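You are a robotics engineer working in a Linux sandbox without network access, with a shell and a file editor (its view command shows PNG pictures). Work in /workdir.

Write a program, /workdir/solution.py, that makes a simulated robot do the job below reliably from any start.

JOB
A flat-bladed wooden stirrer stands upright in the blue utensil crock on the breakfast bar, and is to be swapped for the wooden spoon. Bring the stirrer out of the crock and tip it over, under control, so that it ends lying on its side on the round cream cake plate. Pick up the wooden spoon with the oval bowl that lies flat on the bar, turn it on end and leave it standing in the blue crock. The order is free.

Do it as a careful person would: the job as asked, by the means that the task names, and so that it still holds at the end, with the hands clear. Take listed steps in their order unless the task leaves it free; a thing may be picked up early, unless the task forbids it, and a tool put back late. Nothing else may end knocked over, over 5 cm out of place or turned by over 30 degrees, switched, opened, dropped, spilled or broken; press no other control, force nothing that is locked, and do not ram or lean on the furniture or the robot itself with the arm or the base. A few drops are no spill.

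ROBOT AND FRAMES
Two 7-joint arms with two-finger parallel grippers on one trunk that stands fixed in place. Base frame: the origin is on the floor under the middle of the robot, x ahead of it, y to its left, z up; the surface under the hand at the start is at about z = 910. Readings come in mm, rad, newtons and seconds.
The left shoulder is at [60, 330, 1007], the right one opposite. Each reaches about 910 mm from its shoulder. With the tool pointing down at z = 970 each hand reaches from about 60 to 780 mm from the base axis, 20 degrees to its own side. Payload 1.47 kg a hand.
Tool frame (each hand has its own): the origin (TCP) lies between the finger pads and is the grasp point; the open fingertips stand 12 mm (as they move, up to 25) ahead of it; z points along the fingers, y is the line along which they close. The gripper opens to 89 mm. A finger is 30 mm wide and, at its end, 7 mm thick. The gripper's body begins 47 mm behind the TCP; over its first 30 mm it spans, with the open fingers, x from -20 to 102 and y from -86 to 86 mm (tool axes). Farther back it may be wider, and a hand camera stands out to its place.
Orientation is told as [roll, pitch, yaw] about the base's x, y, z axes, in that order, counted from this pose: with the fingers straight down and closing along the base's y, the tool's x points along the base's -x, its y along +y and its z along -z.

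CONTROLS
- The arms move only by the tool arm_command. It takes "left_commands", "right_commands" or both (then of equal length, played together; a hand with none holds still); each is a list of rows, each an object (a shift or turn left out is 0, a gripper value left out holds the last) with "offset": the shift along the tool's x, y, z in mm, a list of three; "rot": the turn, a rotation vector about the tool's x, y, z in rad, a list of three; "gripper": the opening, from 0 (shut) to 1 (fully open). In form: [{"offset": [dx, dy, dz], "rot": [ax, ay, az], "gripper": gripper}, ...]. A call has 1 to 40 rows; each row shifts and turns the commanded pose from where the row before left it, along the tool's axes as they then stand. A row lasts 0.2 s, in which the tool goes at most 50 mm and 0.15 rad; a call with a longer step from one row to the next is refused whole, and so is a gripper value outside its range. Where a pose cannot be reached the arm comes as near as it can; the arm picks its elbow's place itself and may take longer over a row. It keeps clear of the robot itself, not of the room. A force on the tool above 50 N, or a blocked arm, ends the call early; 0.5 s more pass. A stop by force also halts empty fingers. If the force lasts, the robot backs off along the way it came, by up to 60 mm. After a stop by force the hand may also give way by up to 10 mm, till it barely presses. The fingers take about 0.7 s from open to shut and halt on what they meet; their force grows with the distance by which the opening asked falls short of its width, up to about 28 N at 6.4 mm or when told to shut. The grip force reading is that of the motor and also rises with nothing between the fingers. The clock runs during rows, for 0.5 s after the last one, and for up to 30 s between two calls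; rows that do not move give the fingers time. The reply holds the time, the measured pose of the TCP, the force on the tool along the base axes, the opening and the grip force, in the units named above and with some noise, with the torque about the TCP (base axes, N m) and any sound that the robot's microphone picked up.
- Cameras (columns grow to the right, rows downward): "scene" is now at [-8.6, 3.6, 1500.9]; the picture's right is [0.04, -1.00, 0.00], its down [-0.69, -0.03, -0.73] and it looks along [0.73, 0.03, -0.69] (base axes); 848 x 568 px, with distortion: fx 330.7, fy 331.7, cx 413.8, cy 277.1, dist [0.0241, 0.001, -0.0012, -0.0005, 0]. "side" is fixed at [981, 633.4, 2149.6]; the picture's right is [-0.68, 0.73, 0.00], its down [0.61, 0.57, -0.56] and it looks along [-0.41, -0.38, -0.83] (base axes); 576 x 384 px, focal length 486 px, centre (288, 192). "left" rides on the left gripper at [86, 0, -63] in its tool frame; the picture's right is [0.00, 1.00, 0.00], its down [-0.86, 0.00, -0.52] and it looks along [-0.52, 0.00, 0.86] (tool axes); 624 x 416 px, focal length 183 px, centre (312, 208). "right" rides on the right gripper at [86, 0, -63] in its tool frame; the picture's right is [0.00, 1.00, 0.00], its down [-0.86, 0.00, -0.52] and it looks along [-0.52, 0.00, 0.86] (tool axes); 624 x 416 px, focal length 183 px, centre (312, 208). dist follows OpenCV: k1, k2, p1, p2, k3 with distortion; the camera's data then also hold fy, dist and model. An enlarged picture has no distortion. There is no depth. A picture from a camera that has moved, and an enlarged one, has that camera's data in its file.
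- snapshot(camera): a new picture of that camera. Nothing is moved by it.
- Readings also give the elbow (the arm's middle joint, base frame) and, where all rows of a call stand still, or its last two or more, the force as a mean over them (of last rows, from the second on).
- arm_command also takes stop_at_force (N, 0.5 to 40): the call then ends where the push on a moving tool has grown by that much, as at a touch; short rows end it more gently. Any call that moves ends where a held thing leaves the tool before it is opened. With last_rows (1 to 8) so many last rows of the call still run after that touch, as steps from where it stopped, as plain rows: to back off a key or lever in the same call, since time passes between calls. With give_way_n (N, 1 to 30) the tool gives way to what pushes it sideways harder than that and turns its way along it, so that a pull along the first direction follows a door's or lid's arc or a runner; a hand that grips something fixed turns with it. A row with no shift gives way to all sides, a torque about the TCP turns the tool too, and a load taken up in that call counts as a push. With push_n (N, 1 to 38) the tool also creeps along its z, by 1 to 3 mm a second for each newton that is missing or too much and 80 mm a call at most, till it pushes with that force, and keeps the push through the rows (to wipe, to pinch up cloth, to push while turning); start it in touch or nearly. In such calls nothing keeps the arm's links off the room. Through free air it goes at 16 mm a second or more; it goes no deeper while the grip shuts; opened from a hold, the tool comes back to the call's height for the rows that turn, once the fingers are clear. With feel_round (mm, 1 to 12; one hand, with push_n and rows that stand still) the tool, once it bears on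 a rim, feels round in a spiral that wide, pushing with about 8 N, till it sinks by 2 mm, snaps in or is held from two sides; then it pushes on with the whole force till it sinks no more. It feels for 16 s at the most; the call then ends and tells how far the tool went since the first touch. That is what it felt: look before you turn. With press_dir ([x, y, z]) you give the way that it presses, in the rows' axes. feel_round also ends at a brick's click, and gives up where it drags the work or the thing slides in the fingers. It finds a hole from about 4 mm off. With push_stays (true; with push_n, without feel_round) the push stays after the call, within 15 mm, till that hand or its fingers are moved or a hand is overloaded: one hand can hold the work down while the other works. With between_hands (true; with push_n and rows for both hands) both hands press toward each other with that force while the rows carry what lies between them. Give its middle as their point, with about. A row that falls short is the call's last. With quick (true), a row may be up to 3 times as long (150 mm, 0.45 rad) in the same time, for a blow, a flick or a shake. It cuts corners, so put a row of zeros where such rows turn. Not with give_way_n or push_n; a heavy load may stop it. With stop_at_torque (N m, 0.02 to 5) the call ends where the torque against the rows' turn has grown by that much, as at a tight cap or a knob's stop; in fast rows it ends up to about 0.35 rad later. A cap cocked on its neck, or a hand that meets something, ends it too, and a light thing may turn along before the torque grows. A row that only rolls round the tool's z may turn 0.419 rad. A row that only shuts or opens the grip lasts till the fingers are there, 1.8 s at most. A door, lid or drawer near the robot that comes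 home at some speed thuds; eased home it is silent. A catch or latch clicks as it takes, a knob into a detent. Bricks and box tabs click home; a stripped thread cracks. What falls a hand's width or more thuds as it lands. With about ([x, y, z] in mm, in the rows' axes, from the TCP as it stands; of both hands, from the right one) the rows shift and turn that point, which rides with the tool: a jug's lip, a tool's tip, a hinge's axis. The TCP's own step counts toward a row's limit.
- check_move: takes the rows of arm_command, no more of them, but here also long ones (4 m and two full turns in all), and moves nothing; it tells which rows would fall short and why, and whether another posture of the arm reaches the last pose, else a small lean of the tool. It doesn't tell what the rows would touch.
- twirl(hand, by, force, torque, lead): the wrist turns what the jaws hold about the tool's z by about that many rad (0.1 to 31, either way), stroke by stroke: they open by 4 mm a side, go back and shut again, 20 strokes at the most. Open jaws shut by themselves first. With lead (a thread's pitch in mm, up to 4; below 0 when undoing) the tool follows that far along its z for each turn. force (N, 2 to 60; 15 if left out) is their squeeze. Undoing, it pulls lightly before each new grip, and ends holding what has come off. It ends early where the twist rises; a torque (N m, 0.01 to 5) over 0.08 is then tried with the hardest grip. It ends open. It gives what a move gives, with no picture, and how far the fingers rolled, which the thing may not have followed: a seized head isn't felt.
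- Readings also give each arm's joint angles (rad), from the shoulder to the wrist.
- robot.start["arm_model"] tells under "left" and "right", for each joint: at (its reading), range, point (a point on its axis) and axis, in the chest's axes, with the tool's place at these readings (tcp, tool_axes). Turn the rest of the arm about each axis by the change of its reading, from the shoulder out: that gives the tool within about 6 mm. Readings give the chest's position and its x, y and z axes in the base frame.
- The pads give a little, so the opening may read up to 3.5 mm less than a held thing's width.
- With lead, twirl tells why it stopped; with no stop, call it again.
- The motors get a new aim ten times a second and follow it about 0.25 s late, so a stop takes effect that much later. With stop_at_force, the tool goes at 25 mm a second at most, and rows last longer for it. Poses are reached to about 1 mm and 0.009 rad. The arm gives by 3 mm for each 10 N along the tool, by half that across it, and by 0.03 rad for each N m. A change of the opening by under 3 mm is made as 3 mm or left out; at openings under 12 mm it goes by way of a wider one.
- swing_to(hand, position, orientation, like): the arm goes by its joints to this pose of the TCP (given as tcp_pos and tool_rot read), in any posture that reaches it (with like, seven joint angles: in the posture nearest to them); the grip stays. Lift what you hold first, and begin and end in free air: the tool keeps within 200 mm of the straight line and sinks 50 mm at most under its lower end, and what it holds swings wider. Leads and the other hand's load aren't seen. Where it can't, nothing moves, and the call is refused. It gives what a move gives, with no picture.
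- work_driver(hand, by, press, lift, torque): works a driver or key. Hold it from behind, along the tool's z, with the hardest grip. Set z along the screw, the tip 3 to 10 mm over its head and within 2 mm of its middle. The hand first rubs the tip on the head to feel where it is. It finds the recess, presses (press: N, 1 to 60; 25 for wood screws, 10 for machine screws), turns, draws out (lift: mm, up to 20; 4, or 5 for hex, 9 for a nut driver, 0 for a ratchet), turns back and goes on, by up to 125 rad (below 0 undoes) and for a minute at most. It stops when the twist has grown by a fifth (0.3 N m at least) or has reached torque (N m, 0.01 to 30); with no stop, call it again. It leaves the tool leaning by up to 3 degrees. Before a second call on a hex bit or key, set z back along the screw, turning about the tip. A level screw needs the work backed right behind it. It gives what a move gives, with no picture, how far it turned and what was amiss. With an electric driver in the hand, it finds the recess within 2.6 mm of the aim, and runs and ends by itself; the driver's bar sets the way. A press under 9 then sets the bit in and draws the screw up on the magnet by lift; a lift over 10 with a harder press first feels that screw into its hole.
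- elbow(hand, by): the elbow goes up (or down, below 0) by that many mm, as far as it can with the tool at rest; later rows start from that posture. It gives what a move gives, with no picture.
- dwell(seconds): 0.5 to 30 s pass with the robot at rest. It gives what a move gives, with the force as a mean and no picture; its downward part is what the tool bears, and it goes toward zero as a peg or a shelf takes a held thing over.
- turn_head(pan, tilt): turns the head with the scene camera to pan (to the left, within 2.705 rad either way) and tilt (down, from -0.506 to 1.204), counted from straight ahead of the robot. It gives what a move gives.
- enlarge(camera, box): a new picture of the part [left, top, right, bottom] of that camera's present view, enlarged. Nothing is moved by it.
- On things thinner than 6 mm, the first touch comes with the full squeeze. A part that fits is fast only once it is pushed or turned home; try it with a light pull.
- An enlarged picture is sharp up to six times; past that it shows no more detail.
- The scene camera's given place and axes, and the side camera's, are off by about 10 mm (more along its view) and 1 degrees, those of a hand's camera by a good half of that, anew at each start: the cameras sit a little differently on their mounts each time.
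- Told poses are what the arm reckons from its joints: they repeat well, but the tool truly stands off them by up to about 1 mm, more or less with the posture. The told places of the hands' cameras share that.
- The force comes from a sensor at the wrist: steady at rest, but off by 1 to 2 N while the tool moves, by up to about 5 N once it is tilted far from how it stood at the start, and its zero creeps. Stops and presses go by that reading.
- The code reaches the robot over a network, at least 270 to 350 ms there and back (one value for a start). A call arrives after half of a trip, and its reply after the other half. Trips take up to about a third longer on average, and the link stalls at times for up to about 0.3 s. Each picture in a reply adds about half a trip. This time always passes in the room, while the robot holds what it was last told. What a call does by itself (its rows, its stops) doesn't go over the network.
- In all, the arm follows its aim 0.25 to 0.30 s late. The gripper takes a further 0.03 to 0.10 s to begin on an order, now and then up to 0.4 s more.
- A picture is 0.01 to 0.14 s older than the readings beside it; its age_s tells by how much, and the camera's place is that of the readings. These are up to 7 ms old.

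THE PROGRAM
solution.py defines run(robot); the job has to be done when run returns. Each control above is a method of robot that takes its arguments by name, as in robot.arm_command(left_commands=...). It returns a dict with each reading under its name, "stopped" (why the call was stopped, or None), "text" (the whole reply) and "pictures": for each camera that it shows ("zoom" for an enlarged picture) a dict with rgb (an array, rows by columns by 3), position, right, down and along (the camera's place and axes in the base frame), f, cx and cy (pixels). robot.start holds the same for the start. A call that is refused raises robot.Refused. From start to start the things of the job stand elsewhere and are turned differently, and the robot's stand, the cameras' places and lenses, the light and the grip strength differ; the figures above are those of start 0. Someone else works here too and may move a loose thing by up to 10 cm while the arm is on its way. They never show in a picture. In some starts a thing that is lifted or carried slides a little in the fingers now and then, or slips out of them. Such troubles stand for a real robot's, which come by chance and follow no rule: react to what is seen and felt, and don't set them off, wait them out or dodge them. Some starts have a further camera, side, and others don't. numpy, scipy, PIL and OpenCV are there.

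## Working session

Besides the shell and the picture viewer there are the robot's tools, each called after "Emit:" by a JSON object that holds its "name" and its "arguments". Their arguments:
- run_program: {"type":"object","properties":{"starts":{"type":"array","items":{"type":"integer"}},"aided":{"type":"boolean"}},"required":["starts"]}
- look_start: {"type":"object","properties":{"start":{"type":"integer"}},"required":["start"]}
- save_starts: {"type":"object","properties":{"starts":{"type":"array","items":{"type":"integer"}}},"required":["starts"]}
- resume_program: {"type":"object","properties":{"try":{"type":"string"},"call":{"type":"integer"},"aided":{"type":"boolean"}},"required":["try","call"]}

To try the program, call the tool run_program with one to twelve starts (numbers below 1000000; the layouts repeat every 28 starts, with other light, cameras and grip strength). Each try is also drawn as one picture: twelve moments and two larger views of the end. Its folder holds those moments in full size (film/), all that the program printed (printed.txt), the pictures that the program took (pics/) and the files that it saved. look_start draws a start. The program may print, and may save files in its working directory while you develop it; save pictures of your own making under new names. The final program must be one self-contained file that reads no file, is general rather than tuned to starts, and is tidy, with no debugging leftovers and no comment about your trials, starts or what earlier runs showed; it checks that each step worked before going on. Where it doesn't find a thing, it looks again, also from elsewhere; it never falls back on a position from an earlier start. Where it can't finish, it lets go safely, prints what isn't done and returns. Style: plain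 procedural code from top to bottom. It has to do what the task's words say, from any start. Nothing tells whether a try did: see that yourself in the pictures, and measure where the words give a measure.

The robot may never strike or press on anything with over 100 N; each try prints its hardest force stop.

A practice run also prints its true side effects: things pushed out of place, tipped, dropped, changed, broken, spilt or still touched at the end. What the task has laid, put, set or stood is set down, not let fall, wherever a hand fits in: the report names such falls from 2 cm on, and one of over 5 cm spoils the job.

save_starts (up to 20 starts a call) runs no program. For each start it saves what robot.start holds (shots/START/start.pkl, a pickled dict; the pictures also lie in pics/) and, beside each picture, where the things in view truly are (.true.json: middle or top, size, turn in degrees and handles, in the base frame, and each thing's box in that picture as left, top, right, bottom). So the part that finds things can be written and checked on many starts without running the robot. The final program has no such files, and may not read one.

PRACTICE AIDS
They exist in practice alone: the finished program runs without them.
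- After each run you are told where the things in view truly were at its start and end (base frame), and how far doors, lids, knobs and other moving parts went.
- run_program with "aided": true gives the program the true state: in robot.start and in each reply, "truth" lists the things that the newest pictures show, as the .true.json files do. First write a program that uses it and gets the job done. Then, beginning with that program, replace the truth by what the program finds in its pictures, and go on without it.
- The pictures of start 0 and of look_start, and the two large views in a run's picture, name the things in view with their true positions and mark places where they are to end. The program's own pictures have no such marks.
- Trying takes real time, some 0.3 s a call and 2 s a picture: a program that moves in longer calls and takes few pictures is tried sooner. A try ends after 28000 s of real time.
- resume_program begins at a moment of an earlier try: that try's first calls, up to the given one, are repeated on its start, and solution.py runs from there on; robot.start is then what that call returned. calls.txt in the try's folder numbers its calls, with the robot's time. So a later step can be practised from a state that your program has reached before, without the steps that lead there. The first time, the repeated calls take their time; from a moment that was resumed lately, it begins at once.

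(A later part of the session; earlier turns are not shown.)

```bash
cd /workdir && cat src/e_task.py src/z_debug.py
```

```text
# ---------------------------------------------------------------- the steps of the job

def park(w, hand, view):
    """Bring a hand high up to its own side, its camera looking over the bar. Each view is from another place."""
    side = 1 if hand == 'left' else -1
    x, y, facing = [(400, 330, 25), (450, 230, 30), (370, 280, 10)][view % 3]
    goal = pose(xyz(x, side * y + 40, PARK_Z), heading(-side * facing, 40), heading(-side * (facing + 15), -50))
    if abs(goal - tool_pose(w, hand)).max() > 3:
        travel(w, hand, goal[None, None], np.zeros(1))


def line_up(w, hand, options, look_again):
    """Go to the first and second stage of the best option, looking again at each.

    Starts over if the looks show that things are no longer where they were. Returns the option's stages.
    """
    for _ in range(5):
        stages, price = options()
        option = travel(w, hand, stages, price)
        planned = stages[:, option]
        for stage in (0, 1):
            look_again()
            fresh = options()[0][:, option]
            if norm((fresh - planned)[1:, :3, 3]).max() > 22:
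                break
            planned = fresh
            if stage == 1:
                return planned
            w['exit'] = (hand, planned[0])
            if glide(w, hand, planned[1], stop_at_force=7):
                raise Setback(f'the {hand} hand met something on its way in')
        back_off(w)
    raise Setback('things kept moving')


def back_off(w):
    """Leave the work the way the hand came; an empty hand opens and draws straight back."""
    if w['exit'] is not None:
        (hand, goal), w['exit'] = w['exit'], None
        if w['holder'] != hand:
            set_opening(w, hand, max(opening_of(w, hand), 40))
            goal = tool_pose(w, hand) @ shift(z=-80)
        glide(w, hand, goal)


def close_on(w, hand, kind, place):
    """Shut the fingers on the handle of the utensil that has this pose, and note how it sits in them."""
    held = np.linalg.inv(tool_pose(w, hand)) @ place
    along, twist = -held[0, 3] / held[0, 0], (azimuth_of(held[1:3, 1]) + 90) % 180 - 90
    grip = np.array([along, 0, held[2, 3] + along * held[2, 0], -np.degrees(np.arcsin(held[2, 0])), twist])
    set_opening(w, hand, 20)
    play(w, hand, [dict(gripper=0), dict(gripper=0)])
    if not 6 < opening_of(w, hand) < 18:
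        raise Setback(f'the fingers missed the handle of the {kind}')
    w.update(holder=hand, kind=kind, grip=grip)
    w['set_down'].discard(kind)
    w['lay_at'].pop(kind, None)
    if 'spoon' not in w['set_down']:
        w['in_crock'] = kind
    measure_load(w, hand, (14, 2.5, 12, 0, 40))


def lift(w, hand, goal):
    w['exit'] = (hand, goal)
    glide(w, hand, goal, step=11)
    w['exit'] = None


def let_go(w, hand):
    """Open the fingers little by little, so that the utensil settles, and draw back."""
    w['holder'] = None
    for opening in (15, 20, 27, 38):
        set_opening(w, hand, opening)
    glide(w, hand, tool_pose(w, hand) @ shift(z=-85), step=10)
    w['exit'] = None


def over_crock(w, facing, lean):
    """Poses of a utensil with its foot just over the crock, leaning back towards the hand."""
    return pose(xyz(*w['crock'], CROCK_TOP + 40), heading(facing + 180, 90 - lean), heading(facing))


def take_standing(w, hand):
    """Grip the handle of what stands in the crock, just under its head and from the side, and lift it out."""
    kind, shoulder = w['in_crock'], w['arm'][hand]['point'][1, :2]
    facing, tilt, lean = grid(azimuth_of(w['crock'] - shoulder) + np.arange(-110, 111, 10), [0, 8, 16], [0, 22])
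    along = (GRIP_STANDING if kind == 'stirrer' else GRIP_LYING) + 50 * (1 - w['standing'][2, 0])
    from_utensil = np.linalg.inv(held_pose(np.stack(np.broadcast_arrays(along, 0, 12, tilt, 0), -1)))

    def options():
        grasp = pose(w['standing'][:3, 3], w['standing'][:3, 0], heading(facing)) @ from_utensil
        twist = (azimuth_of(w['standing'][:3, 2]) - facing + 90) % 180 - 90
        camera_gap = heading(tilt) @ [62, -115, 0] - 29 * abs(np.sin(np.radians(twist)))
        price = 0.9 * (twist / 45) ** 2 + tilt / 60 + lean / 60 + np.maximum(0, 18 - camera_gap) / 4
        lifted = over_crock(w, facing, lean) @ from_utensil
        return np.array([grasp @ shift(z=-135), grasp @ shift(z=-50), grasp, lifted]), price

    def look_again():
        pictures = [look(w, camera) for camera in (hand, 'scene', other_than(hand))]
        w['crock'] = find_crock(pictures, w['crock'], 120)
        standing = find_standing(w, pictures[:1] + pictures)
        if standing is None:
            raise Setback(f'the {kind} was not seen in the crock')
        w['standing'] = standing

    w['at_crock'] = True
    set_opening(w, hand, 60)
    stages = line_up(w, hand, options, look_again)
    if glide(w, hand, stages[2], stop_at_force=5):
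        raise Setback('the hand met something at the crock')
    close_on(w, hand, kind, w['standing'])
    w['standing'] = None
    lift(w, hand, stages[3])


def take_lying(w, hand, kind, row):
    """Grip a lying utensil's handle from above, with the camera on the side of its head, and lift it."""
    along, tilt, lean = grid(GRIP_LYING - np.array([0, 15, 80]), [-10, -5, 0, 5, 10], [-16, -8, 0, 8, 16])
    from_utensil = roll(180) @ np.linalg.inv(held_pose(np.stack(np.broadcast_arrays(along, 0, 19, tilt, lean), -1)))
    row = row.copy()

    def options():
        grasp = lying_pose(row) @ from_utensil
        price = (tilt / 6) ** 2 + (lean / 10) ** 2 + np.sqrt(GRIP_LYING - along) / 2
        return np.array([grasp @ shift(z=-120), grasp @ shift(z=-40), grasp, shift(z=70) @ grasp]), price

    def look_again():
        picture = look(w, hand)
        fits = [refit_lying(picture, kind, row, span) for span in ([25, 25, 8, 6, 3], [120, 120, 25, 45, 12])]
        row[:], quality = fits[int(fits[1][1] > fits[0][1] + 0.03)]
        if quality < 0.3:
            raise Setback(f'the {kind} was not seen under the hand')

    w['at_crock'] = False
    set_opening(w, hand, 44)
    stages = line_up(w, hand, options, look_again)
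    on_bar = row[2] < BAR_Z + 14 and norm(stages[2, :2, 3] - w['plate']) > PLATE_RADIUS + 20
    if glide(w, hand, stages[2] @ shift(z=-10), stop_at_force=5):
        raise Setback(f'the hand met something over the {kind}')
    if glide(w, hand, stages[2] @ shift(z=14 if on_bar else 7), step=1.5, stop_at_force=4):
        glide(w, hand, shift(z=2.2) @ tool_pose(w, hand))
    if on_bar:
        row[2], row[4] = BAR_Z + HANDLE_RADIUS, 0
    close_on(w, hand, kind, lying_pose(row))
    lift(w, hand, stages[3])


def lay_down(w, hand, on_plate):
    """Tip the utensil in the hand over and lay it level across the plate, or else on a free part of the bar."""
    spots = ([0], [0]) if on_plate else (w['corner'][0] + [170, 290], np.arange(-150, 500, 100))
    x, y, facing, slope = grid(*spots, np.arange(0, 360, 10), [0, -4, 4])

    def options():
        middle = xyz(*w['plate'], PLATE_TOP) if on_plate else xyz(x, y, BAR_Z)
        room = np.minimum(norm(middle[..., :2] - w['crock']) - 220, norm(middle[..., :2] - w['plate']) - 290)
        price = abs(slope) / 2 + (0 if on_plate else 10.0 * (room < 0) + abs(y) / 200)
        twist = w['grip'][4] - np.clip(w['grip'][4], -22, 22)
        rise = slope + np.degrees((28 * abs(np.sin(np.radians(twist))) - 3) / 260)
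        middle = middle + (HANDLE_RADIUS + 130 * np.radians(abs(rise[:, None]))) * UP
        laid = pose(middle, heading(facing, rise), -UP) @ roll(twist) @ shift(-LENGTH / 2)
        laid = laid @ np.linalg.inv(held_pose(w['grip']))
        return np.array([shift(z=120) @ laid, shift(z=35) @ laid, laid, laid @ shift(z=-85)]), price

    def look_again():
        measure_load(w, hand)
        if on_plate:
            w['plate'] = find_plate([look(w, hand)], w['plate'], 120)

    w['at_crock'] = False
    measure_load(w, hand)
    stages = line_up(w, hand, options, look_again)
    if not glide(w, hand, shift(z=12) @ stages[2], stop_at_force=2.5):
        glide(w, hand, shift(z=-12) @ stages[2], step=1.2, stop_at_force=2.5)
    if tool_pose(w, hand)[2, 3] > stages[2, 2, 3] + 22:
        raise Setback(f'the {w["kind"]} met something on its way down')
    w['lay_at'][w['kind']] = (stages[2] @ held_pose(w['grip']) @ shift(LENGTH / 2))[:2, 3]
    if on_plate:
        w['set_down'].add('stirrer')
    if 'spoon' not in w['set_down']:
        w['in_crock'] = None
    let_go(w, hand)


def stand_in_crock(w, hand):
    """Turn the spoon on end and lower it until it stands on the crock's floor, leaning towards the hand and the rim."""
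    shoulder = w['arm'][hand]['point'][1, :2]
    facing, way, lean = grid(azimuth_of(w['crock'] - shoulder) + np.arange(-110, 111, 10), [0, -20, 20], [0, 22])
    stances = np.stack(np.broadcast_arrays(facing + 180 + way, 44, 20, 0, 180 - way), -1)

    def options():
        from_utensil = np.linalg.inv(held_pose(w['grip'] * [1, 1, 1, 1, 0]))
        seated, over = standing_pose(w['crock'], stances) @ from_utensil, over_crock(w, facing, lean) @ from_utensil
        poised = shift(z=20) @ seated
        price = lean / 60 + abs(way) / 20
        return np.array([over, between(over, poised, 0.09), poised, seated, seated @ shift(z=-85)]), price

    def look_again():
        measure_load(w, hand)
        w['crock'] = find_crock([look(w, camera) for camera in w['bias']], w['crock'], 120)

    w['at_crock'] = True
    measure_load(w, hand)
    stages = line_up(w, hand, options, look_again)
    if not glide(w, hand, stages[2], stop_at_force=6):
        glide(w, hand, shift(z=-25) @ stages[3], step=1.2, stop_at_force=3.5)
    if tool_pose(w, hand)[2, 3] > stages[3, 2, 3] + 30:
        raise Setback('the spoon met something on its way into the crock')
    aimed_at, w['crock'] = w['crock'], find_crock([look(w, camera) for camera in w['bias']], w['crock'], 120)
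    if norm(w['crock'] - aimed_at) > 25:
        raise Setback('the crock is no longer round the spoon')
    w['set_down'].add('spoon')
    w['standing'] = stages[3] @ held_pose(w['grip'])
    let_go(w, hand)


def take(w, kind, lying):
    """Pick a utensil up from wherever it is, with the hand that suits best or else with the other one."""
    for hand in (w['hand_for'][kind], other_than(w['hand_for'][kind])):
        try:
            return take_lying(w, hand, kind, lying[kind]) if kind in lying else take_standing(w, hand)
        except NoWay as trouble:
            print('Setback:', trouble)
            back_off(w)
            park(w, hand, 0)
    raise Setback(f'neither hand gets at the {kind}')


def put(w):
    """Bring the utensil in the hand to its place; if there is no way there, lay it down for a new grip."""
    try:
        if w['kind'] == 'stirrer':
            lay_down(w, w['holder'], on_plate=True)
        else:
            stand_in_crock(w, w['holder'])
    except NoWay as trouble:
        print('Setback:', trouble)
        if w['kind'] == 'spoon':
            w['hand_for']['spoon'] = other_than(w['holder'])
        back_off(w)
        lay_down(w, w['holder'], on_plate=False)


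def look_round(w, view):
    """Park both hands and see what is left to do. Returns the utensils that lie about."""
    for hand in sorted(w['arm'], key=lambda name: tool_pose(w, name)[2, 3]):
        park(w, hand, view)
        if opening_of(w, hand) < FULL_OPENING - 3:
            set_opening(w, hand, FULL_OPENING)
        if hand not in w['mount']:
            w['mount'][hand] = find_mount(w, hand)
    w['robot'].turn_head(pan=[0.0, 0.25, -0.25][view % 3], tilt=0.8)
    lying = survey(w, ['scene', 'left', 'scene', 'right'][view % 4])
    w['undone'] = []
    if not ('stirrer' in w['set_down'] and 'stirrer' in lying and norm(lying['stirrer'][:2] - w['plate']) < 55):
        w['undone'].append('stirrer')
    if not (w['in_crock'] == 'spoon' and w['standing'] is not None):
        w['undone'].append('spoon')
    return lying


def next_step(w, view):
    """Look at how things stand and do what is due next. Returns True once nothing is left to do."""
    if w['holder'] is None:
        lying = look_round(w, view)
        in_view = list(lying) + [w['in_crock']] * (w['standing'] is not None)
        if w['undone']:
            kind = w['undone'][0]
            if kind not in in_view and view > 4 and w['standing'] is None:
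                kind = w['undone'][-1]
            if kind not in in_view:
                raise Setback(f'the {kind} was not found')
        elif w['may_redo'] and ('spoon' not in w['set_down'] or w['standing'][2, 0] < np.cos(np.radians(24))):
            kind, w['may_redo'] = 'spoon', False
        else:
            return True
        take(w, kind, lying)
        w['undone'] = w['undone'] or [kind]
    put(w)
    return False


def give_up(w):
    """Lay down what is still in a hand, get the hands clear and tell what is not done."""
    for _ in range(3):
        try:
            back_off(w)
            if w['holder'] is not None:
                lay_down(w, w['holder'], on_plate=False)
            for hand in w['arm']:
                park(w, hand, 0)
            break
        except Setback as trouble:
            print('Setback:', trouble)
    aims = dict(stirrer='lie on the plate', spoon='stand in the crock')
    for kind in w['undone']:
        print(f'Not done: the {kind} was not seen to {aims[kind]}.')


def run(robot):
    start = robot.start
    w = dict(robot=robot, now=dict(start), arm={hand: read_arm(start, hand) for hand in ('left', 'right')},
             first={}, mount={}, bias={}, holder=None, kind=None, exit=None, at_crock=False,
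             crock=None, tray=None, standing=None, stance=None, in_crock='stirrer', lay_at={},
             hand_for=dict(stirrer='right', spoon='left'), set_down=set(), undone=['stirrer', 'spoon'], may_redo=True)
    # Until the bar has been seen, the arms keep above everything that may stand on it.
    w.update(corner=np.array([270.0, -430.0]), clutter=(np.array([1250.0, 0.0]), 1000.0, PARK_Z - 60))
    for hand in w['arm']:
        w['first'][hand] = in_tool_frame(add_colours(dict(start['pictures'][hand])), tool_pose(w, hand))
    setbacks = 0
    for _ in range(16):
        try:
            back_off(w)
            for hand in w['arm']:
                if hand not in w['mount']:
                    glide(w, hand, shift(z=max(0.0, PARK_Z - tool_pose(w, hand)[2, 3])) @ tool_pose(w, hand))
            if next_step(w, setbacks):
                print('Done: the stirrer lies on the plate and the spoon stands in the crock.')
                return
        except Setback as trouble:
            print('Setback:', trouble)
            setbacks += 1
    give_up(w)


import pickle as _pk, time as _tm
_run = run
def _wrap(name):
    f = globals()[name]
    def g(*a, **k):
        t = _tm.process_time()
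        if name in ('take_standing','take_lying','lay_down','stand_in_crock','look_round'): print('>>', name, a[1:], k, a[0]['now']['time'])
        r = f(*a, **k)
        dt = round(_tm.process_time() - t, 1)
        if name == 'fit':
            print('   fit', a[1], a[2].__qualname__.split('.')[0], [p.get('id') for p in a[0]], np.round(r[0], 1), round(float(r[1]), 2), dt)
            _LOG.append(('fit', [p.get('id') for p in a[0]], a[1], a[2].__qualname__.split('.')[0], r))
        if name == 'look':
            r['id'] = len(_PICS); w = a[0]
            _PICS.append(dict({x: r[x] for x in r if x not in ('wood','blue','cream','dark','light')}, camera=a[1], zoom=len(a) > 2, now={x: y for x, y in w['now'].items() if x != 'pictures'}, state={x: w.get(x) for x in ('crock','plate','corner','standing','grip','kind','holder','clutter','in_crock','tray','stance')}, truth=list(_TRUTH.values())))
            _PICS[-1]['position'] = r['position'].copy()
        if name == 'glide': print('   glide', a[1], np.round(tool_pose(a[0], a[1])[:3, 3], 1), 'goal', np.round(a[2][:3, 3], 1), r, a[0]['now'][a[1] + '_force'], a[0]['now'][a[1] + '_opening'], 't', a[0]['now']['time'])
        if name == 'travel': print('   travel', a[1], r, 'price', round(a[3][r], 2), np.round(joints(a[0], a[1]), 2), 'tcp', np.round(a[2][0, r, :3, 3]), 'z', np.round(a[2][0, r, :3, 2], 2), dt, 't', a[0]['now']['time'])
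        if name == 'find_route': print('   route', None if r is None else len(r), dt)
        if name == 'find_lying': print('   lying', r)
        if name == 'close_on': print('   gripped', a[0]['grip'])
        return r
    globals()[name] = g
_LOG, _PICS, _TRUTH = [], [], {}
for _n in 'fit look glide travel find_route find_lying take_standing take_lying lay_down stand_in_crock look_round close_on'.split(): _wrap(_n)
class _Robot:
    def __init__(s, r): s.r = r; s.start = r.start; s.Refused = r.Refused; s.n = 0
    def __getattr__(s, n):
        def f(**k):
            out = getattr(s.r, n)(**k); s.n += 1
            for t in out.get('truth') or []:
                old = _TRUTH.get(t['name']); _TRUTH[t['name']] = t
                if 'centre' in t and (old is None or 'centre' not in old or norm(np.subtract(old['centre'], t['centre'])) > 1.5): print('      TRUE', s.n, t['name'], t['centre'], t.get('yaw'), t.get('tilt'), t.get('foot_top_z'))
            if out.get('stopped') or 'sound' in out['text'].lower() or 'thud' in out['text']: print('   NOTE', s.n, out.get('stopped'), [l for l in out['text'].split('\n') if 'sound' in l.lower() or 'thud' in l])
            return out
        return f
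def run(robot):
    np.set_printoptions(suppress=True, precision=2, linewidth=200)
    try: _run(_Robot(robot))
    finally:
        _pk.dump((_LOG, _PICS), open('log.pkl', 'wb'))
        print('.\n' * 1500)
```

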